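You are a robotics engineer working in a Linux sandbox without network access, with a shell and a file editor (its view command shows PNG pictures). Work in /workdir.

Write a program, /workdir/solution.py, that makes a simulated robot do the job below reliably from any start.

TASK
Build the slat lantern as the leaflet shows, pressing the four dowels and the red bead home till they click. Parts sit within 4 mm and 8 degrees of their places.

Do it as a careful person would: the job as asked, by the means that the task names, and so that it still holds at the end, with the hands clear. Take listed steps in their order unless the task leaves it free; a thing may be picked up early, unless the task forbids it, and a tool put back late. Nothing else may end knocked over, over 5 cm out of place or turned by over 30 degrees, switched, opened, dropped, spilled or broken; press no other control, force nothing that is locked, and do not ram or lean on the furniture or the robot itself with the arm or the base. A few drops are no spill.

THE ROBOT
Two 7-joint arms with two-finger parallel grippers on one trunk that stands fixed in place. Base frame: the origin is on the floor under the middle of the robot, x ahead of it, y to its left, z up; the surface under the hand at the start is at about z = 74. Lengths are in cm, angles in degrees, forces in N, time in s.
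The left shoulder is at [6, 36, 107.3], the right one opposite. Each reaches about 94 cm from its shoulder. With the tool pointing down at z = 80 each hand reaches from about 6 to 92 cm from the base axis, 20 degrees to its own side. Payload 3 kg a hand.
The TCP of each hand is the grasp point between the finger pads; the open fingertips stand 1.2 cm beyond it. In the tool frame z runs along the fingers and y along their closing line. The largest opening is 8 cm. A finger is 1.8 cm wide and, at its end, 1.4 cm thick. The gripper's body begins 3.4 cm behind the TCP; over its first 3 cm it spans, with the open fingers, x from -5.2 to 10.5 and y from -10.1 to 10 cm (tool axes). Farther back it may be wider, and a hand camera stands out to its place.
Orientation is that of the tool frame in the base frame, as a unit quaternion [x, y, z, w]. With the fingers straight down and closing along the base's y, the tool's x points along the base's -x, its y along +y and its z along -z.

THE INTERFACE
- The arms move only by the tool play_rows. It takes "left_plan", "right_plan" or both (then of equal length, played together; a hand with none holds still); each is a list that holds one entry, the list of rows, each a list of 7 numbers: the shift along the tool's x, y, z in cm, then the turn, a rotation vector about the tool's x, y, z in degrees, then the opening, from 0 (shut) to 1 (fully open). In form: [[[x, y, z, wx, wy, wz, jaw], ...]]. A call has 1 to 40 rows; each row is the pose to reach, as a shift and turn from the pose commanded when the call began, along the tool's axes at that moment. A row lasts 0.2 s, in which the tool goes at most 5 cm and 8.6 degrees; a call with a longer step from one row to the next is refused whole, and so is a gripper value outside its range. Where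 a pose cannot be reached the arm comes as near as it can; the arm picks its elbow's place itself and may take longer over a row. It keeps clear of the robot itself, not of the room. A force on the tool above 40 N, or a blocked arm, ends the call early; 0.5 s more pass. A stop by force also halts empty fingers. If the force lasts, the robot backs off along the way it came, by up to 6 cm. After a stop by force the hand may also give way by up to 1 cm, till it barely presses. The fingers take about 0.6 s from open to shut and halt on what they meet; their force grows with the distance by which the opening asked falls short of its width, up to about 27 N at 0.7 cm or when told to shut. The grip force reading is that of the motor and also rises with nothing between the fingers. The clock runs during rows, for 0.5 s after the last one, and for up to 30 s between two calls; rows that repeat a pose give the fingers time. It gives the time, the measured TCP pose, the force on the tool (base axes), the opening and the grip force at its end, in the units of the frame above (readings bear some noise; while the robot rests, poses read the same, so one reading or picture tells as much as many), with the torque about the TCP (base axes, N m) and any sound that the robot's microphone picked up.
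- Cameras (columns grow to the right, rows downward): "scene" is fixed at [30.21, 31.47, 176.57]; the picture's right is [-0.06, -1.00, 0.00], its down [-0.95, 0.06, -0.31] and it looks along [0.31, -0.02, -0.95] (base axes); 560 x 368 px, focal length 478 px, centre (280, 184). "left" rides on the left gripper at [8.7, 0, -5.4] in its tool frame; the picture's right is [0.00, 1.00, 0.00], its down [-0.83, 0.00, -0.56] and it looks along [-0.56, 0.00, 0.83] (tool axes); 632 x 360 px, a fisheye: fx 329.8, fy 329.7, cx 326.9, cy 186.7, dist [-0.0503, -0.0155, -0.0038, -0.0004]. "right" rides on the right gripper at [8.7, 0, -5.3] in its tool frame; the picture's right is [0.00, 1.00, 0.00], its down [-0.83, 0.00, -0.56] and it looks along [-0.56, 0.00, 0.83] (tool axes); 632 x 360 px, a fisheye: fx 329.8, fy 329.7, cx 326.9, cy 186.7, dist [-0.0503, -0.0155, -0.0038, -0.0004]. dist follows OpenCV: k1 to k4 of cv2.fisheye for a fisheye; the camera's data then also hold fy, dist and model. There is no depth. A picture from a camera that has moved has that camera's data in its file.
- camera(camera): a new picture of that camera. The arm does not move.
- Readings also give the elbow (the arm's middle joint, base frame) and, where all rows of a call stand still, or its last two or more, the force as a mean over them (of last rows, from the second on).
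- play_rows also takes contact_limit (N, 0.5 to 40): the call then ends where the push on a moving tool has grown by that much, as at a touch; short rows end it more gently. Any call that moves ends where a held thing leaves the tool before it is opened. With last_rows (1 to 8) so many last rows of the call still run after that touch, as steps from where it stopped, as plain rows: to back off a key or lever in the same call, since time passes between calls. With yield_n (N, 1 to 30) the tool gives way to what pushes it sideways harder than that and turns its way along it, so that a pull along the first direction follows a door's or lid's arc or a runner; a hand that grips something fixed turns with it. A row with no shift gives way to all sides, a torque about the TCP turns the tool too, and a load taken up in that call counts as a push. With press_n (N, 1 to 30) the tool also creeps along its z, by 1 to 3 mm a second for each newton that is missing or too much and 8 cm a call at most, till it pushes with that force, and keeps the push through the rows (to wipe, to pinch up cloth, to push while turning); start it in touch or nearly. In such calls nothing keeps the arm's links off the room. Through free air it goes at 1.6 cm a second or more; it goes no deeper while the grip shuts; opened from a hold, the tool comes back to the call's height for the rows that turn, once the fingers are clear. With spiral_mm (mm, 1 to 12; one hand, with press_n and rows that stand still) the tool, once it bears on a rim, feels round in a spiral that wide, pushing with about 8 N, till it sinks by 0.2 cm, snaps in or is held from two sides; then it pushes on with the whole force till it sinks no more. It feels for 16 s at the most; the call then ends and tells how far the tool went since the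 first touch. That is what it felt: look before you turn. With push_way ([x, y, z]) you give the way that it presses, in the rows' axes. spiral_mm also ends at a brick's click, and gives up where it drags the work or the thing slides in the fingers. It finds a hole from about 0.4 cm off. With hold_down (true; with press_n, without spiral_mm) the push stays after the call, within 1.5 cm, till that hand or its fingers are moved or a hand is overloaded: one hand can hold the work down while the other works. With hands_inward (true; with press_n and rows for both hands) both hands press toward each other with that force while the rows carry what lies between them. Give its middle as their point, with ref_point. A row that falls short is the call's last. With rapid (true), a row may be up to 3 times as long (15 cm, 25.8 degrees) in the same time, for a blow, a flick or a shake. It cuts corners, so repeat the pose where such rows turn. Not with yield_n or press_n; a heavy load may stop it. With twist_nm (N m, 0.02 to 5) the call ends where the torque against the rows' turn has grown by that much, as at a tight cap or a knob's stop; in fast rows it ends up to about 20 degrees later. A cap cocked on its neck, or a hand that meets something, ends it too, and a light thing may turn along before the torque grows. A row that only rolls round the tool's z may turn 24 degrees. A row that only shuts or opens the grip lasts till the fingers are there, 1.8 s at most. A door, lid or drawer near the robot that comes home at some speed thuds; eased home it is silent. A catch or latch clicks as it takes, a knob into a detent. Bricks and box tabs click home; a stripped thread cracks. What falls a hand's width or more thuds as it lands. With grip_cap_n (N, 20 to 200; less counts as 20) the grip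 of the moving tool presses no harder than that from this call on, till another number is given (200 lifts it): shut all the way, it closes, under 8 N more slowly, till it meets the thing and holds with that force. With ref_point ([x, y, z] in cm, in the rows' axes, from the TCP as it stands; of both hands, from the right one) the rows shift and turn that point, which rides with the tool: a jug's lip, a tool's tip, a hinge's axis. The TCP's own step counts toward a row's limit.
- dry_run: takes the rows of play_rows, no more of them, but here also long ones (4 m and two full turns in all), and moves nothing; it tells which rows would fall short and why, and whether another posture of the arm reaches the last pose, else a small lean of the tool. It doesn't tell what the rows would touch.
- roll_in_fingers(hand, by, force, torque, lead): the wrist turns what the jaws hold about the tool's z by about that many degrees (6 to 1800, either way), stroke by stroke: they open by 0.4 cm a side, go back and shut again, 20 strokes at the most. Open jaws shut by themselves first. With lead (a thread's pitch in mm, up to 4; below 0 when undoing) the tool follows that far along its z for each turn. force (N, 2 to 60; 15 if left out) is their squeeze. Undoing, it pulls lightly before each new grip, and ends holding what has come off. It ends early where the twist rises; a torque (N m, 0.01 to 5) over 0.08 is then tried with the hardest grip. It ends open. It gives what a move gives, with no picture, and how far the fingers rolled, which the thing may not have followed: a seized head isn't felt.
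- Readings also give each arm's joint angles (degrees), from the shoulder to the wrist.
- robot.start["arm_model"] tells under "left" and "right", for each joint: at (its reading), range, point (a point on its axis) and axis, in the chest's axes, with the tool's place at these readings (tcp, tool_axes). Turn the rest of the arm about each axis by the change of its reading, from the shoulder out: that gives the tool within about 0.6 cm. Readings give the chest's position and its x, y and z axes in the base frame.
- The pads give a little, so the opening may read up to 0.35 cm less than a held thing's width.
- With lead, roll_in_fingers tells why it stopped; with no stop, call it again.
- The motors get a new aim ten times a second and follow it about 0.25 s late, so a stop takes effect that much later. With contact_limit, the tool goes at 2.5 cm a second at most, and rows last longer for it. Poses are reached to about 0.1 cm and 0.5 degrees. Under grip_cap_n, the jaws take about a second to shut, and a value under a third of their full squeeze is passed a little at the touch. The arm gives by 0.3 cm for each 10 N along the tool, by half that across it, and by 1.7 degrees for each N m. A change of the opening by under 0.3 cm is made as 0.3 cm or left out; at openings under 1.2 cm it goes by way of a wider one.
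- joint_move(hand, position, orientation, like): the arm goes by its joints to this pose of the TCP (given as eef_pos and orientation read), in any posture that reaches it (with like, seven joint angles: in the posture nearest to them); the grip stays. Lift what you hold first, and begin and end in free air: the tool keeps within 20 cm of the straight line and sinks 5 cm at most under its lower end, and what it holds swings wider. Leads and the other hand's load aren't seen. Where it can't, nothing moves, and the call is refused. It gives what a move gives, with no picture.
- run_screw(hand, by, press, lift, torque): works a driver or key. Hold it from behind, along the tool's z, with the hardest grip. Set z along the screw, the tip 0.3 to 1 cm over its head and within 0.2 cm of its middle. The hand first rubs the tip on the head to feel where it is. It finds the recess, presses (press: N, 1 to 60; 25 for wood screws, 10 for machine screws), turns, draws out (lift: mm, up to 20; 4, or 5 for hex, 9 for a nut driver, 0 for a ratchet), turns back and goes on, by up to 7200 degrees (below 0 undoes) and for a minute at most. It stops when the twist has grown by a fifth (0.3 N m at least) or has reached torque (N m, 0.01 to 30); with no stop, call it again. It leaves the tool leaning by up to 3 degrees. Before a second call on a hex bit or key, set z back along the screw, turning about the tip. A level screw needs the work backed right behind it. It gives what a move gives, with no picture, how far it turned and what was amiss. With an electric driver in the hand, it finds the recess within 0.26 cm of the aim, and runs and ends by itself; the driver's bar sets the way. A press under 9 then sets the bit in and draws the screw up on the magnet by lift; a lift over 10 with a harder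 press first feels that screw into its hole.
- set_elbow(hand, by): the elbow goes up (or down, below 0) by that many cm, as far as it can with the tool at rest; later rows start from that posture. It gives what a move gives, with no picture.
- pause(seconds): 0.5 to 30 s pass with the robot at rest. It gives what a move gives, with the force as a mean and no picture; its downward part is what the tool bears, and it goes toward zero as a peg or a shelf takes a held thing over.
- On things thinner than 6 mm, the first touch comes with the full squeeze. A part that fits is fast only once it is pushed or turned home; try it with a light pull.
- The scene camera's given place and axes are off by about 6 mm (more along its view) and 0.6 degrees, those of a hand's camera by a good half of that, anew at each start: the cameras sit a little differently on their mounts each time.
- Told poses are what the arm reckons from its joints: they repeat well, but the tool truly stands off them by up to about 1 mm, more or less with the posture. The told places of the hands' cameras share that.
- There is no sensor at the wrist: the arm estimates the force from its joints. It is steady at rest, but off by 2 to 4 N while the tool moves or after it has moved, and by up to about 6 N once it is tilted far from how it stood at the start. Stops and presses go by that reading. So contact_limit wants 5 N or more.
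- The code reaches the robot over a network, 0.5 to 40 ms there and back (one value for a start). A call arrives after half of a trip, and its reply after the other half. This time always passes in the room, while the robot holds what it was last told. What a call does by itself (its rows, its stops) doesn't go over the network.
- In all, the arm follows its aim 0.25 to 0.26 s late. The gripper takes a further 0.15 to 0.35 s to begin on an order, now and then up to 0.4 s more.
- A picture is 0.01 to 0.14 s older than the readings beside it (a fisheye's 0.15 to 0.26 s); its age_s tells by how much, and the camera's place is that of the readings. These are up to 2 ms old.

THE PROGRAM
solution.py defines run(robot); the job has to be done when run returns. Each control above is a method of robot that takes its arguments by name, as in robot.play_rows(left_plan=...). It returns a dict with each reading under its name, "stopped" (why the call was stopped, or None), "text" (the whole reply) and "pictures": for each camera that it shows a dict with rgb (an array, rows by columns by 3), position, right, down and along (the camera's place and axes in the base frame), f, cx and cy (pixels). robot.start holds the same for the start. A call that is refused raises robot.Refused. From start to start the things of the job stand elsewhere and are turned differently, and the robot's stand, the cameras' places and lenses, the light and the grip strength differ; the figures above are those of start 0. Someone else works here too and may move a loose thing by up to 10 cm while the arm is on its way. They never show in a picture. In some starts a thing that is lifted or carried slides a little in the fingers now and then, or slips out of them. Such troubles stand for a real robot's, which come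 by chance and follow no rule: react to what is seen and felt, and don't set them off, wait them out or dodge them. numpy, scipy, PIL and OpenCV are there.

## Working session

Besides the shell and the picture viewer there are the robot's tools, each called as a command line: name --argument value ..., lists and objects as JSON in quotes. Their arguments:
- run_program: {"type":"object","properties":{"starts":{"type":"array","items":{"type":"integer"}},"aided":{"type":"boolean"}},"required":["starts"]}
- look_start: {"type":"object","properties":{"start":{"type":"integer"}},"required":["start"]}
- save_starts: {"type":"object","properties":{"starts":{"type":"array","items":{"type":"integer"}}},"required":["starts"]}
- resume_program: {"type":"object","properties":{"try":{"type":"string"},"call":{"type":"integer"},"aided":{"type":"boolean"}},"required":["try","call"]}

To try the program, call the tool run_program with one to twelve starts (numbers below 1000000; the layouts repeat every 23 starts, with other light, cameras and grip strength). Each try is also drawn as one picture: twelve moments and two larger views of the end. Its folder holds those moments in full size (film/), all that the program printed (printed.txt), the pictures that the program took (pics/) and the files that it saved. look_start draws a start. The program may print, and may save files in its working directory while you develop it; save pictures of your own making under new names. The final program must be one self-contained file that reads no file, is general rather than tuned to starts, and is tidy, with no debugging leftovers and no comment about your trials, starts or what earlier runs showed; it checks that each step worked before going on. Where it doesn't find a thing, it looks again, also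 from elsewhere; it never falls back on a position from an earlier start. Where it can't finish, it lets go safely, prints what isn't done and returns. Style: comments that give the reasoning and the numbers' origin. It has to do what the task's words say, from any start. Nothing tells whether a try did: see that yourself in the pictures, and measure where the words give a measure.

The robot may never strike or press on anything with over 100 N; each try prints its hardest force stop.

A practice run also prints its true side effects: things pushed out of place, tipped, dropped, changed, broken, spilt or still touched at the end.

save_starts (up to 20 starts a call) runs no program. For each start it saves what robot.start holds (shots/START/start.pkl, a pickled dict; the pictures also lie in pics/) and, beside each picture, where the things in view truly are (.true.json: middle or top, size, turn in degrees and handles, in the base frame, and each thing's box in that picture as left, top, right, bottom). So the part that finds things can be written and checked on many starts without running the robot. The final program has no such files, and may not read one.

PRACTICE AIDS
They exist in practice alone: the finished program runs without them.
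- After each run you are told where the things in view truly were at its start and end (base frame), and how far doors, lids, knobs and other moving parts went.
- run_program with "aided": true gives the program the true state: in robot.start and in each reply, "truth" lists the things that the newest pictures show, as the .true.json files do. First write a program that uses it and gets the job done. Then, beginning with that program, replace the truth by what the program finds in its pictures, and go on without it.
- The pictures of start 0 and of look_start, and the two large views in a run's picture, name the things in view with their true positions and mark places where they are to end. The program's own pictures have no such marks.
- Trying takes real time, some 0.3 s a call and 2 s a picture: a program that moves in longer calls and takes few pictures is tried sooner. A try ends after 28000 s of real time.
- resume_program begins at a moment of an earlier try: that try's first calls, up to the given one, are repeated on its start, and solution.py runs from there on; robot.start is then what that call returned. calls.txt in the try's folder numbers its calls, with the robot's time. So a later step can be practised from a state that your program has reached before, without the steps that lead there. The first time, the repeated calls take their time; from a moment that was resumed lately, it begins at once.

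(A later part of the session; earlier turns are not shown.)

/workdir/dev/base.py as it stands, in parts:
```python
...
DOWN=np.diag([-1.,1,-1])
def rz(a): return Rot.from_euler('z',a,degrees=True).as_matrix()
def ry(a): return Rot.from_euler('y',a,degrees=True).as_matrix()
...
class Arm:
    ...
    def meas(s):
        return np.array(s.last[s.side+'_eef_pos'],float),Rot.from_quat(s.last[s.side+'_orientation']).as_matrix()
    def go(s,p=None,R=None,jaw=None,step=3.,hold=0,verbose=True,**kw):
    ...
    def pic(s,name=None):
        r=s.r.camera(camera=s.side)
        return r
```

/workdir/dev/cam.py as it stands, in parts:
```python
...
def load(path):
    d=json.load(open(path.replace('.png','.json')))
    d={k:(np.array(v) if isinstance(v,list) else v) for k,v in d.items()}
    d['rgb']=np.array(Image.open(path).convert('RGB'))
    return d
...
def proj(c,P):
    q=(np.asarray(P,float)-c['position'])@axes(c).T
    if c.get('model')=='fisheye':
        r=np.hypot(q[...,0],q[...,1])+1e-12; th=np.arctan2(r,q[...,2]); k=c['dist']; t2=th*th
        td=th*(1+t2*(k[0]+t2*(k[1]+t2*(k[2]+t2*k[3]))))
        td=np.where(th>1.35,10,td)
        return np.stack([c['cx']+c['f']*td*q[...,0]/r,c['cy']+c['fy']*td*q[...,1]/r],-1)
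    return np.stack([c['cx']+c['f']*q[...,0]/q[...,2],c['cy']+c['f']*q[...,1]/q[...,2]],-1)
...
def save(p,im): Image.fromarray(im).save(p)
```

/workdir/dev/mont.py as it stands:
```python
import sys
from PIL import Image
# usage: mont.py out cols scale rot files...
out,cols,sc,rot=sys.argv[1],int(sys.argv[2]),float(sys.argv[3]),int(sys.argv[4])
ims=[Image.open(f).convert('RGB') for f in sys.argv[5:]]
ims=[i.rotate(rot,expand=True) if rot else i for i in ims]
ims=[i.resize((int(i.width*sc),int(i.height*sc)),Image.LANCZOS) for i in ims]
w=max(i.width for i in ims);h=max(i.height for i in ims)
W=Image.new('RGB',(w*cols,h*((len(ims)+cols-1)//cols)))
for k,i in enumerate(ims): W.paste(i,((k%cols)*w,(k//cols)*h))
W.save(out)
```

View /workdir/v/a.png

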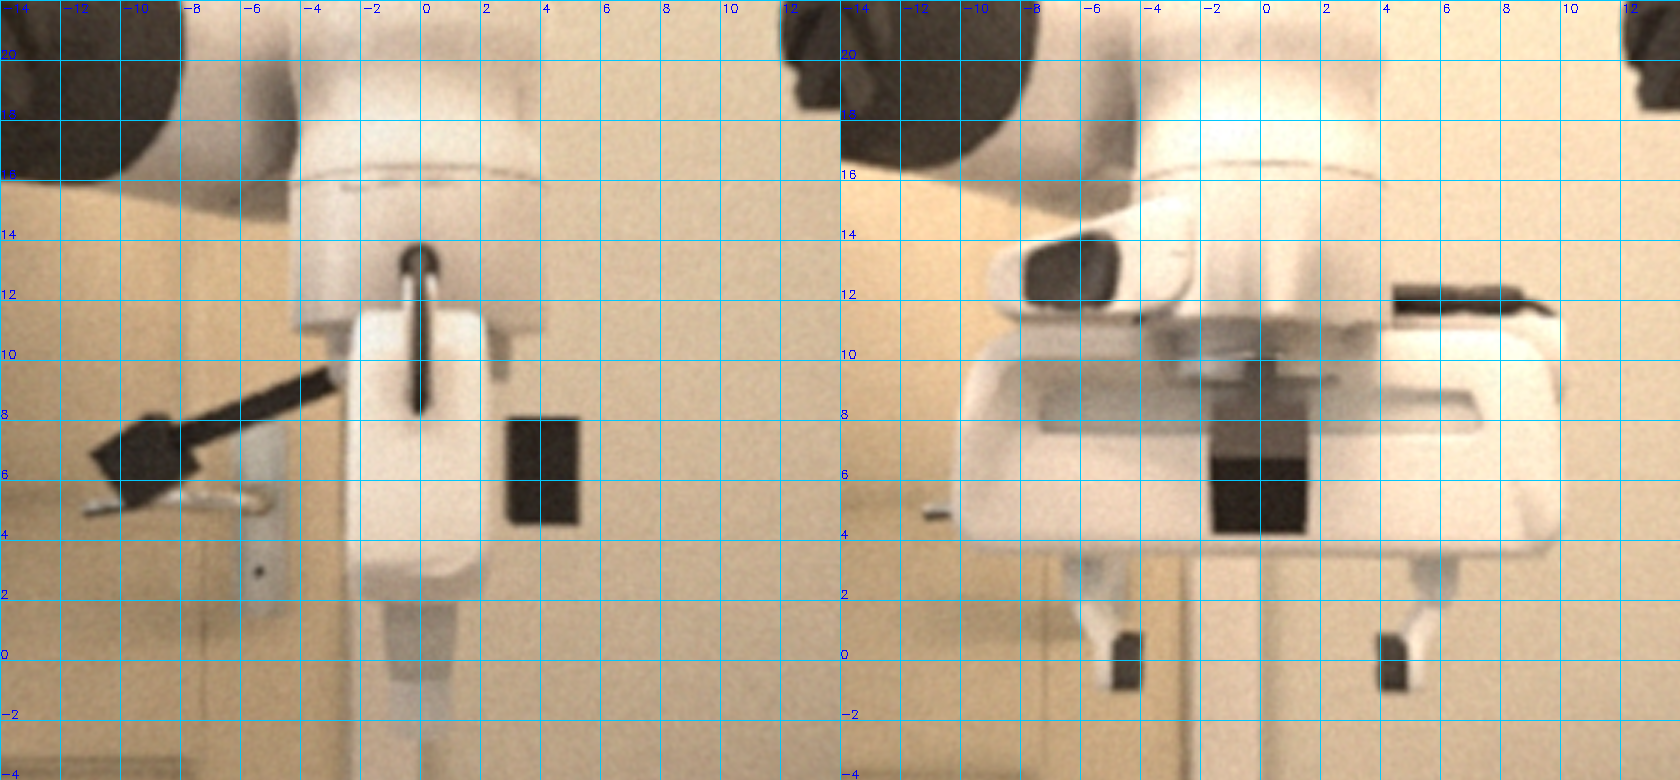

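```bash
cd /workdir
cat dev/base.py > solution.py; cat >> solution.py <<'E'
def over(L,x,y,z,d,tilt=34,yaw=0):
    R=rz(yaw)@ry(tilt)@DOWN
    a=R@np.array([-0.5617,0,0.8273])
    c=np.array([x,y,z])-a*d
    L.go(c-R@np.array([8.65,0,-5.3]),R); L.pic()
def run(robot):
    L=Arm(robot,'left');R=Arm(robot,'right')
    R.go([50,-35,105],DOWN)
    L.go([62,30,95],DOWN)
    over(L,65,33,75.5,13)
    over(L,70.5,19.5,76.5,13)
    over(L,74.5,15.6,76.5,14,tilt=20)
    over(L,62.7,21.3,75,8,tilt=0)
    over(L,62.7,21.3,75,10,tilt=-15)
    L.go([62,10,92],DOWN)
    over(L,60.1,4.6,76,10,tilt=-10)
    L.go([62,0,92],DOWN)
    over(L,62.5,-12.8,76,11,tilt=-15,yaw=-30)
    over(L,62.5,-12.8,76,16,tilt=30,yaw=-30)
    L.go([65,0,92],DOWN)
    over(L,79.5,-3,84,12,tilt=-20,yaw=-25)
    L.go([70,30,95],DOWN)
    L.go([70,40,90],DOWN)
    r=L.go([70,45,90],step=0.2,contact_limit=6);print(r['text'][:400])
    L.go([70,35,90],DOWN)
    # drag
    Q=rz(98)@ry(-20)@DOWN
    L.go([64.4,40,90],rz(45)@DOWN,jaw=0.7)
    L.go([64.4,44,85],rz(90)@ry(-20)@DOWN)
    L.go([64.4,47.5,77.6],Q);L.pic()
    r=L.go([64.4,47.5,76.0],step=0.1,contact_limit=5);print(r['text'][:400]);L.pic()
    r=L.go(L.p+[0,-2,0],step=0.5,press_n=4,push_way=list(Q.T@[0,0,-1.]));print(r['text'][:400]);L.pic()
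    L.p,L.R=L.meas()
    r=L.go(L.p+[0,-3,0],step=0.5,press_n=4,push_way=list(Q.T@[0,0,-1.]));print(r['text'][:400]);L.pic()
    L.p,L.R=L.meas()
    L.go(L.p+[0,0,8]);L.pic()
E
```

```text
(no output)
```

run_program --starts '[1]'

```text
start 1: the program ran to its end; ended at 43 s after 39 calls; force stops 0; side effects: none; picture: runs/006_start1/film.png
truly, at the start (base frame, cm): lantern base middle [74.5, 15.6, 75.5], turned -86.0 degrees; battery tea light middle [60.1, 4.6, 75.7], turned 14.0 degrees; cut bottle shade middle [68.5, 2.6, 77.3], turned -168.0 degrees; red slat middle [59.2, 12.4, 74.7], turned 7.0 degrees; red slat middle [79.1, 49.0, 74.7], turned 0.0 degrees; orange slat middle [61.5, 28.1, 74.7], turned 1.0 degrees; orange slat middle [74.5, 31.3, 74.7], turned 2.0 degrees; yellow slat middle [64.4, 47.0, 74.7], turned 8.0 degrees; yellow slat middle [74.8, 38.9, 74.7], turned 0.0 degrees; green slat middle [61.8, 37.5, 74.7], turned 5.0 degrees; green slat middle [78.7, 44.9, 74.7], turned -2.0 degrees; blue slat middle [61.1, 33.0, 74.7], turned 2.0 degrees; blue slat middle [75.1, 26.3, 74.7], turned -4.0 degrees; lantern roof middle [62.5, -12.8, 75.8], turned -60.0 degrees; dowel middle [79.5, -0.5, 79.5], turned -180.0 degrees; dowel middle [79.5, -4.5, 79.5], turned -180.0 degrees
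truly, at the end (base frame, cm): lantern base middle [72.9, 16.3, 75.5], turned -88.0 degrees; battery tea light middle [60.1, 4.6, 75.7], turned 14.0 degrees; cut bottle shade middle [68.5, 2.6, 77.3], turned -168.0 degrees; red slat middle [59.2, 12.4, 74.7], turned 7.0 degrees; red slat middle [79.1, 49.0, 74.7], turned 0.0 degrees; orange slat middle [61.5, 28.1, 74.7], turned 1.0 degrees; orange slat middle [74.5, 31.3, 74.7], turned 2.0 degrees; yellow slat middle [64.4, 47.0, 74.7], turned 8.0 degrees; yellow slat middle [74.8, 38.9, 74.7], turned 0.0 degrees; green slat middle [61.8, 37.5, 74.7], turned 5.0 degrees; green slat middle [78.7, 44.9, 74.7], turned -2.0 degrees; blue slat middle [61.1, 33.0, 74.7], turned 2.0 degrees; blue slat middle [75.1, 26.3, 74.7], turned -4.0 degrees; lantern roof middle [62.5, -12.8, 75.8], turned -60.0 degrees; dowel middle [79.5, -0.5, 79.5], turned -180.0 degrees; dowel middle [79.5, -4.5, 79.5], turned -180.0 degrees
o [64.4 40.  90. ] err [-0.06  0.14  0.14] [-1.49   0.003  0.178] F [0.2, 1.4, 2.1] w 5.59 0.0 stop None t 32.6 q [-6.2, 19.4, 1.9, 119.5, 1.2, 41.2, 39.9]
left go [64.4 44.  85. ] err [-0.13  0.03  0.02] [-1.275  0.014 -0.08 ] F [-1.4, -0.4, -0.3] w 5.59 0.1 stop None t 34.5 q [13.1, 27.0, -18.3, 119.6, -18.6, 34.9, 102.0]
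left go [64.4 47.5 77.6] err [-0.09 -0.07 -0.05] [-1.236 -0.001 -0.08 ] F [-1.7, 0.6, 1.6] w 5.59 0.0 stop None t 35.6 q [10.2, 38.2, -18.6, 115.1, -14.7, 30.3, 106.0]
left go [64.4 47.5 76. ] err [-0.07 -0.15  0.93] [-1.238  0.027 -0.239] F [-0.9, 0.2, 1.3] w 5.59 0.0 stop stopped in row 10 (left hand): the force on the tool changed by as much as was asked; the commanded pose now lies on the row's line, as far along as the tool got t 38.3 q [10.3, 39.0, -18.6, 114.9, -14.6, 29.7, 106.1]
time_s: 38.3
left_eef_pos: [64.33, 47.35, 76.93]
left_orientation: [0.743, -0.649, -0.124, -0.106]
left_wrist_force: [-0.9, 0.2, 1.3]
left_ft_torque: [-0.07, -0.03, 0.06]
left_width: 5.59
left_finger_force: 0.0
left_joint angles: [10.3, 39.0, -18.6, 114.9, -14.6, 29.7, 106.1]
left_elbow: [32.02, 33.9, 126.9]
right_eef_pos: [49.98, -35.0, 105.01]
right_orientation: [0.0, 1.0, 0.0, 0.0]
right_wrist_
left go [64.33 45.35 76.93] err [ 0.03  0.04 -0.19] [0. 0. 0.] F [-1.4, 1.7, 0.4] w 5.59 0.1 stop None t 39.6 q [12.1, 39.0, -18.5, 115.1, -14.5, 30.1, 107.9]
time_s: 39.6
left_eef_pos: [64.36, 45.39, 76.74]
left_orientation: [0.743, -0.649, -0.124, -0.106]
left_wrist_force: [-1.4, 1.7, 0.4]
left_ft_torque: [-0.13, 0.02, -0.03]
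left_width: 5.59
left_finger_force: 0.1
left_joint angles: [12.1, 39.0, -18.5, 115.1, -14.5, 30.1, 107.9]
left_elbow: [31.9, 33.1, 126.91]
right_eef_pos: [49.98, -35.0, 105.01]
right_orientation: [0.0, 1.0, 0.0, 0.0]
right_wrist_
left go [64.36 42.39 76.74] err [-0.01 -0.06 -0.72] [0. 0. 0.] F [-1.9, 2.4, 0.5] w 5.59 0.0 stop None t 41.4 q [14.8, 39.8, -18.1, 114.9, -14.1, 30.5, 110.6]
time_s: 41.4
left_eef_pos: [64.35, 42.33, 76.02]
left_orientation: [0.743, -0.649, -0.124, -0.106]
left_wrist_force: [-1.9, 2.4, 0.5]
left_ft_torque: [-0.27, -0.04, 0.0]
left_width: 5.59
left_finger_force: 0.0
left_joint angles: [14.8, 39.8, -18.1, 114.9, -14.1, 30.5, 110.6]
left_elbow: [31.99, 31.81, 126.59]
right_eef_pos: [49.98, -35.0, 105.01]
right_orientation: [0.0, 1.0, 0.0, 0.0]
right_wrist
left go [64.35 42.33 84.02] err [-0.02  0.03 -0.01] [0. 0. 0.] F [-1.3, 0.7, -0.1] w 5.59 0.0 stop None t 42.6 q [19.6, 29.8, -22.9, 117.7, -12.3, 37.6, 106.9]
```

```bash
cd /workdir; grep -n " go " runs/006_start1/printed.txt | cut -c1-330 | head -20; python3 dev/mont.py v/a.png 3 1 180 $(ls runs/006_start1/pics/*left.png | tail -n +2)
```

```text
1:right go [ 50. -35. 105.] err [-0.01  0.    0.  ] [ 0.115 -0.115  0.115] F [0.3, 1.3, -1.5] w 8.02 0.0 stop None t 2.3 q [31.6, -19.6, -29.0, 140.3, -11.0, 57.4, 9.8]
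2:left go [62. 30. 95.] err [-0.02 -0.04  0.  ] [0.    0.115 0.   ] F [-1.7, 1.3, 2.7] w 8.02 0.1 stop None t 4.5 q [-1.0, 11.5, 7.3, 122.9, -2.1, 45.8, 7.6]
3:left go [69.168 33.    79.269] err [-0.048  0.03   0.001] [ 0.    -0.031  0.   ] F [-0.9, 0.2, 0.7] w 8.02 0.0 stop None t 6.2 q [-0.8, 58.8, 4.7, 66.3, -2.4, 88.9, 3.7]
4:left go [74.668 19.5   80.269] err [-2.028  4.5   -0.319] [ 0.11  -0.174 -0.033] F [-1.3, 1.1, 1.5] w 8.02 0.0 stop None t 7.7 q [6.6, 79.8, 7.2, 26.6, -1.7, 107.2, 10.0]
5:left go [77.387 15.6   82.134] err [-2.077  4.62  -0.254] [ 0.113 -0.19  -0.02 ] F [-1.0, 1.6, 0.8] w 8.02 0.1 stop None t 8.8 q [7.8, 62.4, 7.1, 55.5, -2.3, 81.8, 13.0]
6:left go [66.856 21.3   76.318] err [-1.646  4.1    0.992] [-1.604 -1.604 -0.229] F [-0.9, -6.9, 24.0] w 8.02 0.3 stop None t 10.4 q [3.7, 36.8, 5.9, 115.4, -4.8, 26.2, 12.4]
7:left go [64.86  21.3   78.657] err [-2.05   4.54  -0.297] [-0.015 -0.174  0.114] F [-1.0, 0.3, 0.7] w 8.02 0.0 stop None t 11.5 q [12.5, 31.9, -3.4, 129.1, -11.0, 4.1, 20.8]
8:left go [62. 10. 92.] err [-2.1   4.53 -0.4 ] [ 0.    -0.458  0.344] F [-0.3, 1.0, 1.6] w 8.02 0.1 stop None t 13.3 q [16.3, 17.1, 5.6, 120.6, -2.7, 42.0, 23.9]
9:left go [62.571  4.6   79.455] err [-1.961  4.51  -0.365] [-0.144 -0.098  0.333] F [-1.1, 2.1, 2.0] w 8.02 0.1 stop None t 14.8 q [26.6, 34.0, -0.8, 119.4, -13.1, 17.9, 38.4]
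10:left go [62.  0. 92.] err [-2.01  4.5  -0.37] [-0.229 -0.229  0.115] F [-1.8, 1.4, 0.8] w 8.02 0.0 stop None t 16.5 q [23.6, 23.8, 7.1, 110.2, -3.8, 46.0, 32.8]
11:left go [ 63.715 -13.502  80.31 ] err [-1.965  4.572 -0.33 ] [ 0.216 -0.059 -0.147] F [-1.1, 2.1, 2.2] w 8.02 0.1 stop None t 18.2 q [31.7, 45.8, 7.4, 97.4, -18.1, 23.1, 21.7]
12:left go [ 65.684 -14.638  83.042] err [-2.524  4.828 -0.952] [-5.468 -9.332 -0.201] F [-0.1, 1.2, 1.2] w 8.02 0.0 stop None t 20.1 q [33.6, 73.3, 12.1, 35.4, -8.7, 90.9, 10.3]
13:left go [65.  0. 92.] err [-3.81  5.52 -2.55] [-5.506 -9.177  0.229] F [-0.5, -0.9, 1.2] w 8.02 0.0 stop None t 22.2 q [21.4, 23.6, 7.5, 117.9, -5.1, 28.1, 32.5]
14:left go [79.692 -3.089 89.002] err [-3.502  5.329  0.128] [-5.175 -8.892  0.183] F [-2.0, 0.7, 1.7] w 8.02 0.1 stop None t 23.9 q [17.3, 43.4, 8.6, 93.4, -15.1, 13.8, 11.1]
15:left go [70. 30. 95.] err [-4.14  5.69 -4.46] [-5.392 -9.063 -0.115] F [-1.3, -0.9, 1.3] w 8.02 0.0 stop None t 26.9 q [-15.8, 18.9, 15.4, 123.7, 1.3, 29.0, -2.7]
16:left go [70. 40. 90.] err [-3.18  4.61 -5.29] [-4.475 -9.065 -0.344] F [0.8, -12.7, 3.0] w 8.02 0.0 stop None t 28.2 q [-21.2, 28.0, 12.3, 119.5, 0.7, 24.9, -11.5]
17:left go [70. 45. 90.] err [-3.19 -0.34 -5.27] [-4.017 -9.181  0.   ] F [-2.2, -2.3, 2.2] w 8.02 0.0 stop stopped in row 3 (left hand): the force on the tool changed by as much as was asked; the commanded pose now lies on the row's line, as far along as the tool got t 29.4 q [-20.6, 27.9, 11.8, 119.6, 0.2, 24.6, -10.8]
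30:left go [70. 35. 90.] err [-0.07  0.11  0.21] [-1.031  0.229  0.115] F [-0.2, 0.0, 0.6] w 8.02 0.0 stop None t 30.9 q [-8.7, 27.6, 10.1, 106.7, -5.0, 46.4, 3.8]
31:left go [64.4 40.  90. ] err [-0.06  0.14  0.14] [-1.49   0.003  0.178] F [0.2, 1.4, 2.1] w 5.59 0.0 stop None t 32.6 q [-6.2, 19.4, 1.9, 119.5, 1.2, 41.2, 39.9]
32:left go [64.4 44.  85. ] err [-0.13  0.03  0.02] [-1.275  0.014 -0.08 ] F [-1.4, -0.4, -0.3] w 5.59 0.1 stop None t 34.5 q [13.1, 27.0, -18.3, 119.6, -18.6, 34.9, 102.0]
```

View /workdir/v/a.png

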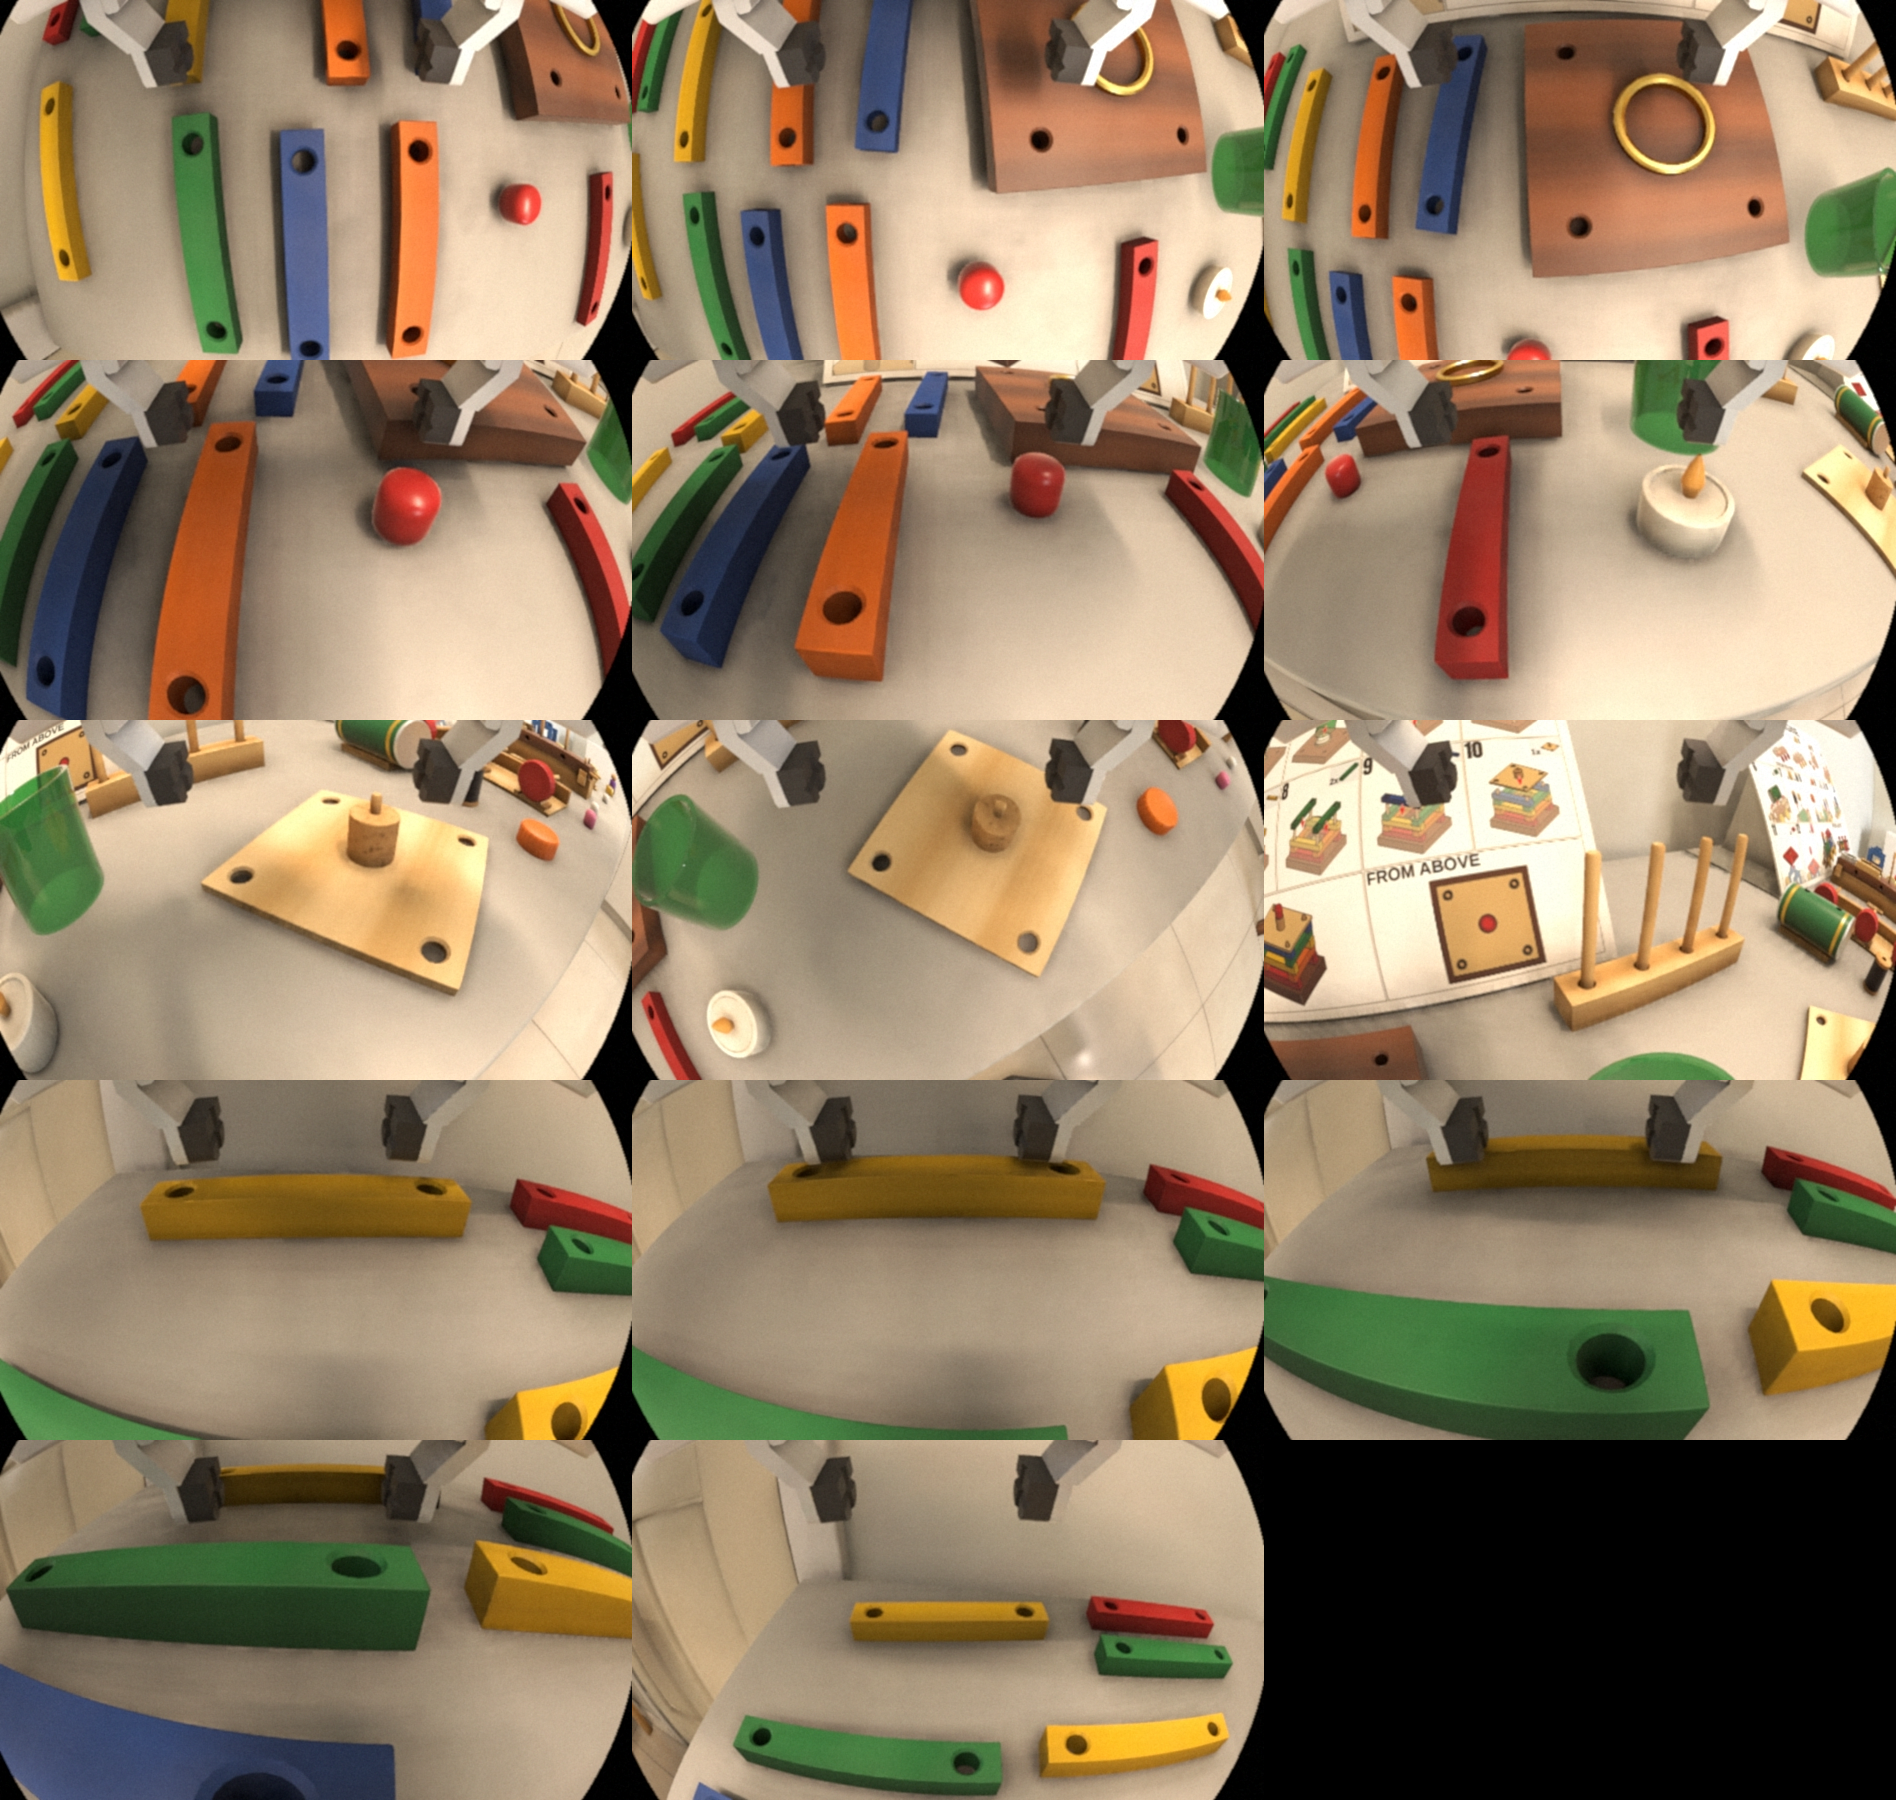

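```bash
cd /workdir
cat > /tmp/t.py <<'E'
import sys; sys.path.insert(0,'dev')
from cam import *
import pickle
from scipy.spatial.transform import Rotation as Rot
def fk(m,q):
    R=np.eye(3);t=np.zeros(3);pts=[];ax=[]
    for a,p,d in zip(m['axis'],m['point'],np.array(q)-m['at']):
        a=np.array(a);p=np.array(p);pts.append(R@p+t);ax.append(R@a)
        Q=Rot.from_rotvec(a*np.radians(d)).as_matrix()
        t=t+R@(p-Q@p);R=R@Q
    return np.array(pts)+[0,0,107.3],np.array(ax),R@m['tcp']+t+[0,0,107.3]
out=[]
for i in (15,20,13,6,8,18):
    s=pickle.load(open(f'shots/{i}/start.pkl','rb'));c=s['pictures']['scene'];k=1.5 
    im=cv2.resize(c['rgb'],None,fx=k,fy=k)
    for side in('left','right'):
        m=s['arm_model'][side];P,A,T=fk(m,m['at'])
        def line(a,b,col):
            u=proj(c,np.linspace(a,b,2))*k;cv2.line(im,tuple(u[0].astype(int)),tuple(u[1].astype(int)),col,1)
        for a,b in[(P[1],P[2]),(P[2],P[3]),(P[3],P[4]-A[4]*-38.4),(P[4]+A[4]*38.4,P[4]),(P[4],P[6]+[0,0,P[4][2]-P[6][2]]),(P[6]+[0,0,P[4][2]-P[6][2]],T)]: line(a,b,(255,0,0))
        for d in(0,10,20,30):
            o=P[4]+A[4]*d
            line(o-A[5]*12,o+A[5]*12,(0,0,255))
            for e in(-12,-8,-4,4,8,12): cv2.circle(im,tuple((proj(c,o+A[5]*e)*k).astype(int)),2,(0,160,0) if e>0 else (255,0,255),-1)
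    out.append(im)
save('v/a.png',np.vstack([np.hstack(out[j:j+2]) for j in(0,2,4)]))
m=pickle.load(open('shots/1/start.pkl','rb'))['arm_model']['left']
print(fk(m,[-21.2,28.0,12.3,119.5,0.7,24.9,-11.5]))
E
python3 /tmp/t.py
```

```text
(array([[  6.   ,  36.   , 107.3  ],
       [  6.   ,  36.   , 107.3  ],
       [ 19.832,  41.362, 135.199],
       [ 27.102,  42.301, 131.423],
       [ 55.012,  44.56 , 103.875],
       [ 55.012,  44.56 , 103.875],
       [ 65.233,  45.509,  94.566]]), array([[ 0.   ,  0.   , -1.   ],
       [-0.362,  0.932,  0.   ],
       [-0.438, -0.17 , -0.883],
       [-0.178,  0.979, -0.1  ],
       [-0.552, -0.015,  0.834],
       [-0.188,  0.976, -0.107],
       [-0.158,  0.077,  0.984]]), array([66.818, 44.74 , 84.723]))
```

View /workdir/v/a.png

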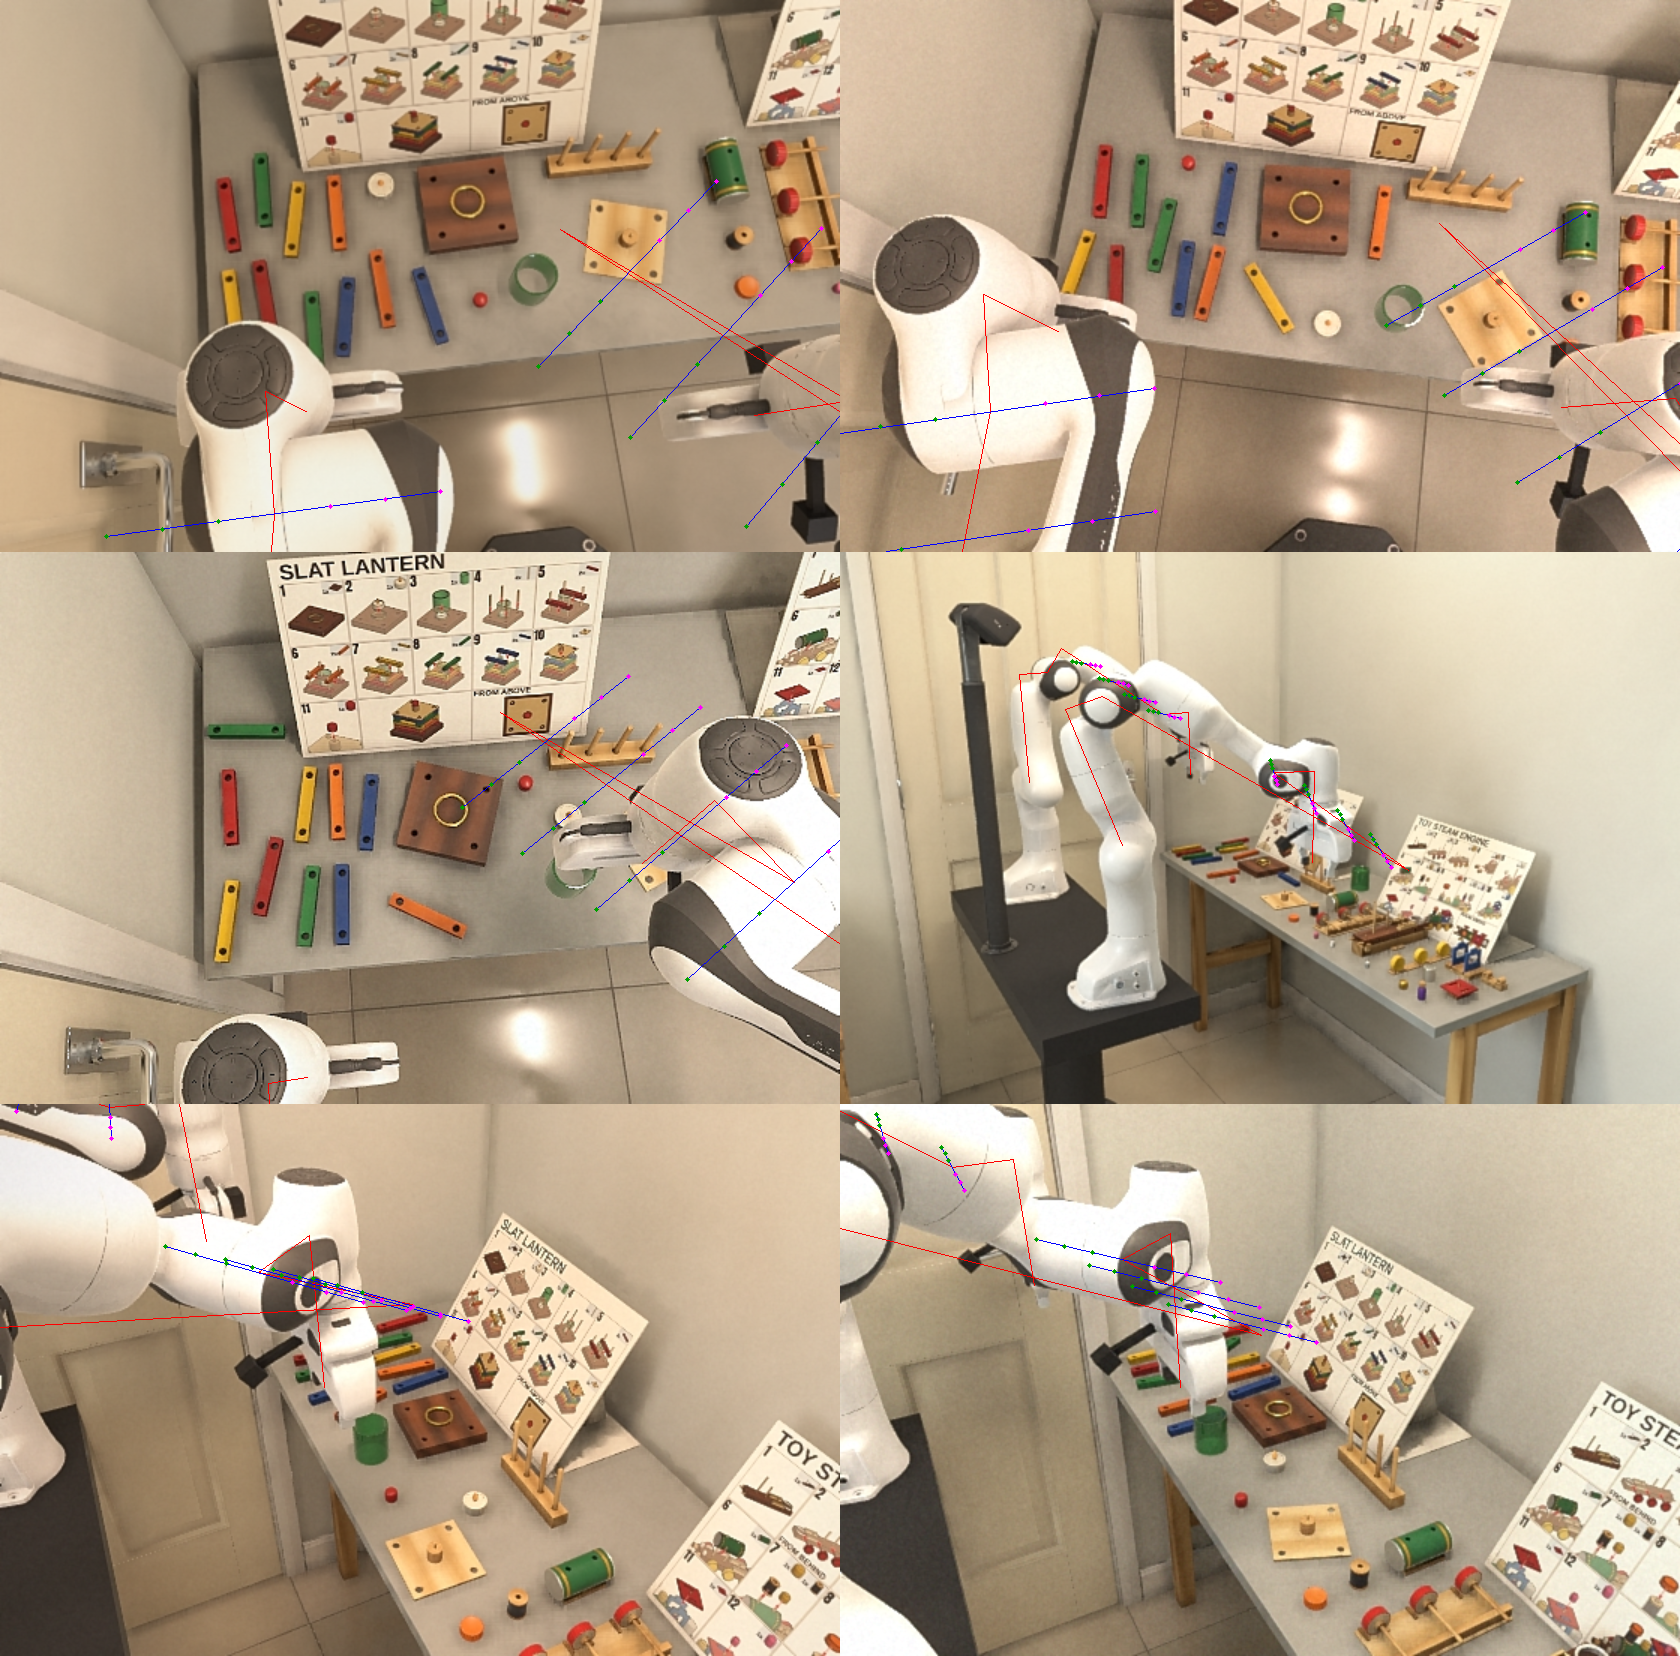

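```bash
cd /workdir
mkdir -p dev/parts dev/exp; cat > dev/build.sh <<'E'
#!/bin/bash
cd /workdir; : > solution.py
first=1
for f in dev/parts/*.py "$@"; do [ $first = 1 ] || printf '\n\n' >> solution.py; first=0; cat $f >> solution.py; done
python3 -m py_compile solution.py && wc -l solution.py
E
chmod +x dev/build.sh
cat > dev/exp/survey0.py <<'E'
def run(robot):
    L=Arm(robot,'left');R=Arm(robot,'right')
    def v(A,p,yaw,tilt=0):
        A.go(p,rz(yaw)@ry(tilt)@DOWN,hold=2,verbose=False); A.pic()
        if A.last['stopped']: print(A.last['stopped'])
    R.go([55,-30,105],DOWN,verbose=False)
    v(L,[56,22,105],0)
    v(L,[72,38,102],0,10)
    v(L,[58,36,97],0)
    v(L,[70,22,95],-70)
    v(L,[68,16,93],0)
    v(L,[70,10,95],60)
    v(L,[60,0,99],-15)
    L.go([56,30,105],DOWN,verbose=False)
    v(R,[58,-12,100],0)
    v(R,[76,-16,102],0,5)
    v(R,[64,2,95],55)
    v(R,[64,8,97],10)
E
cat dev/base.py dev/exp/survey0.py > solution.py
```

```text
(no output)
```

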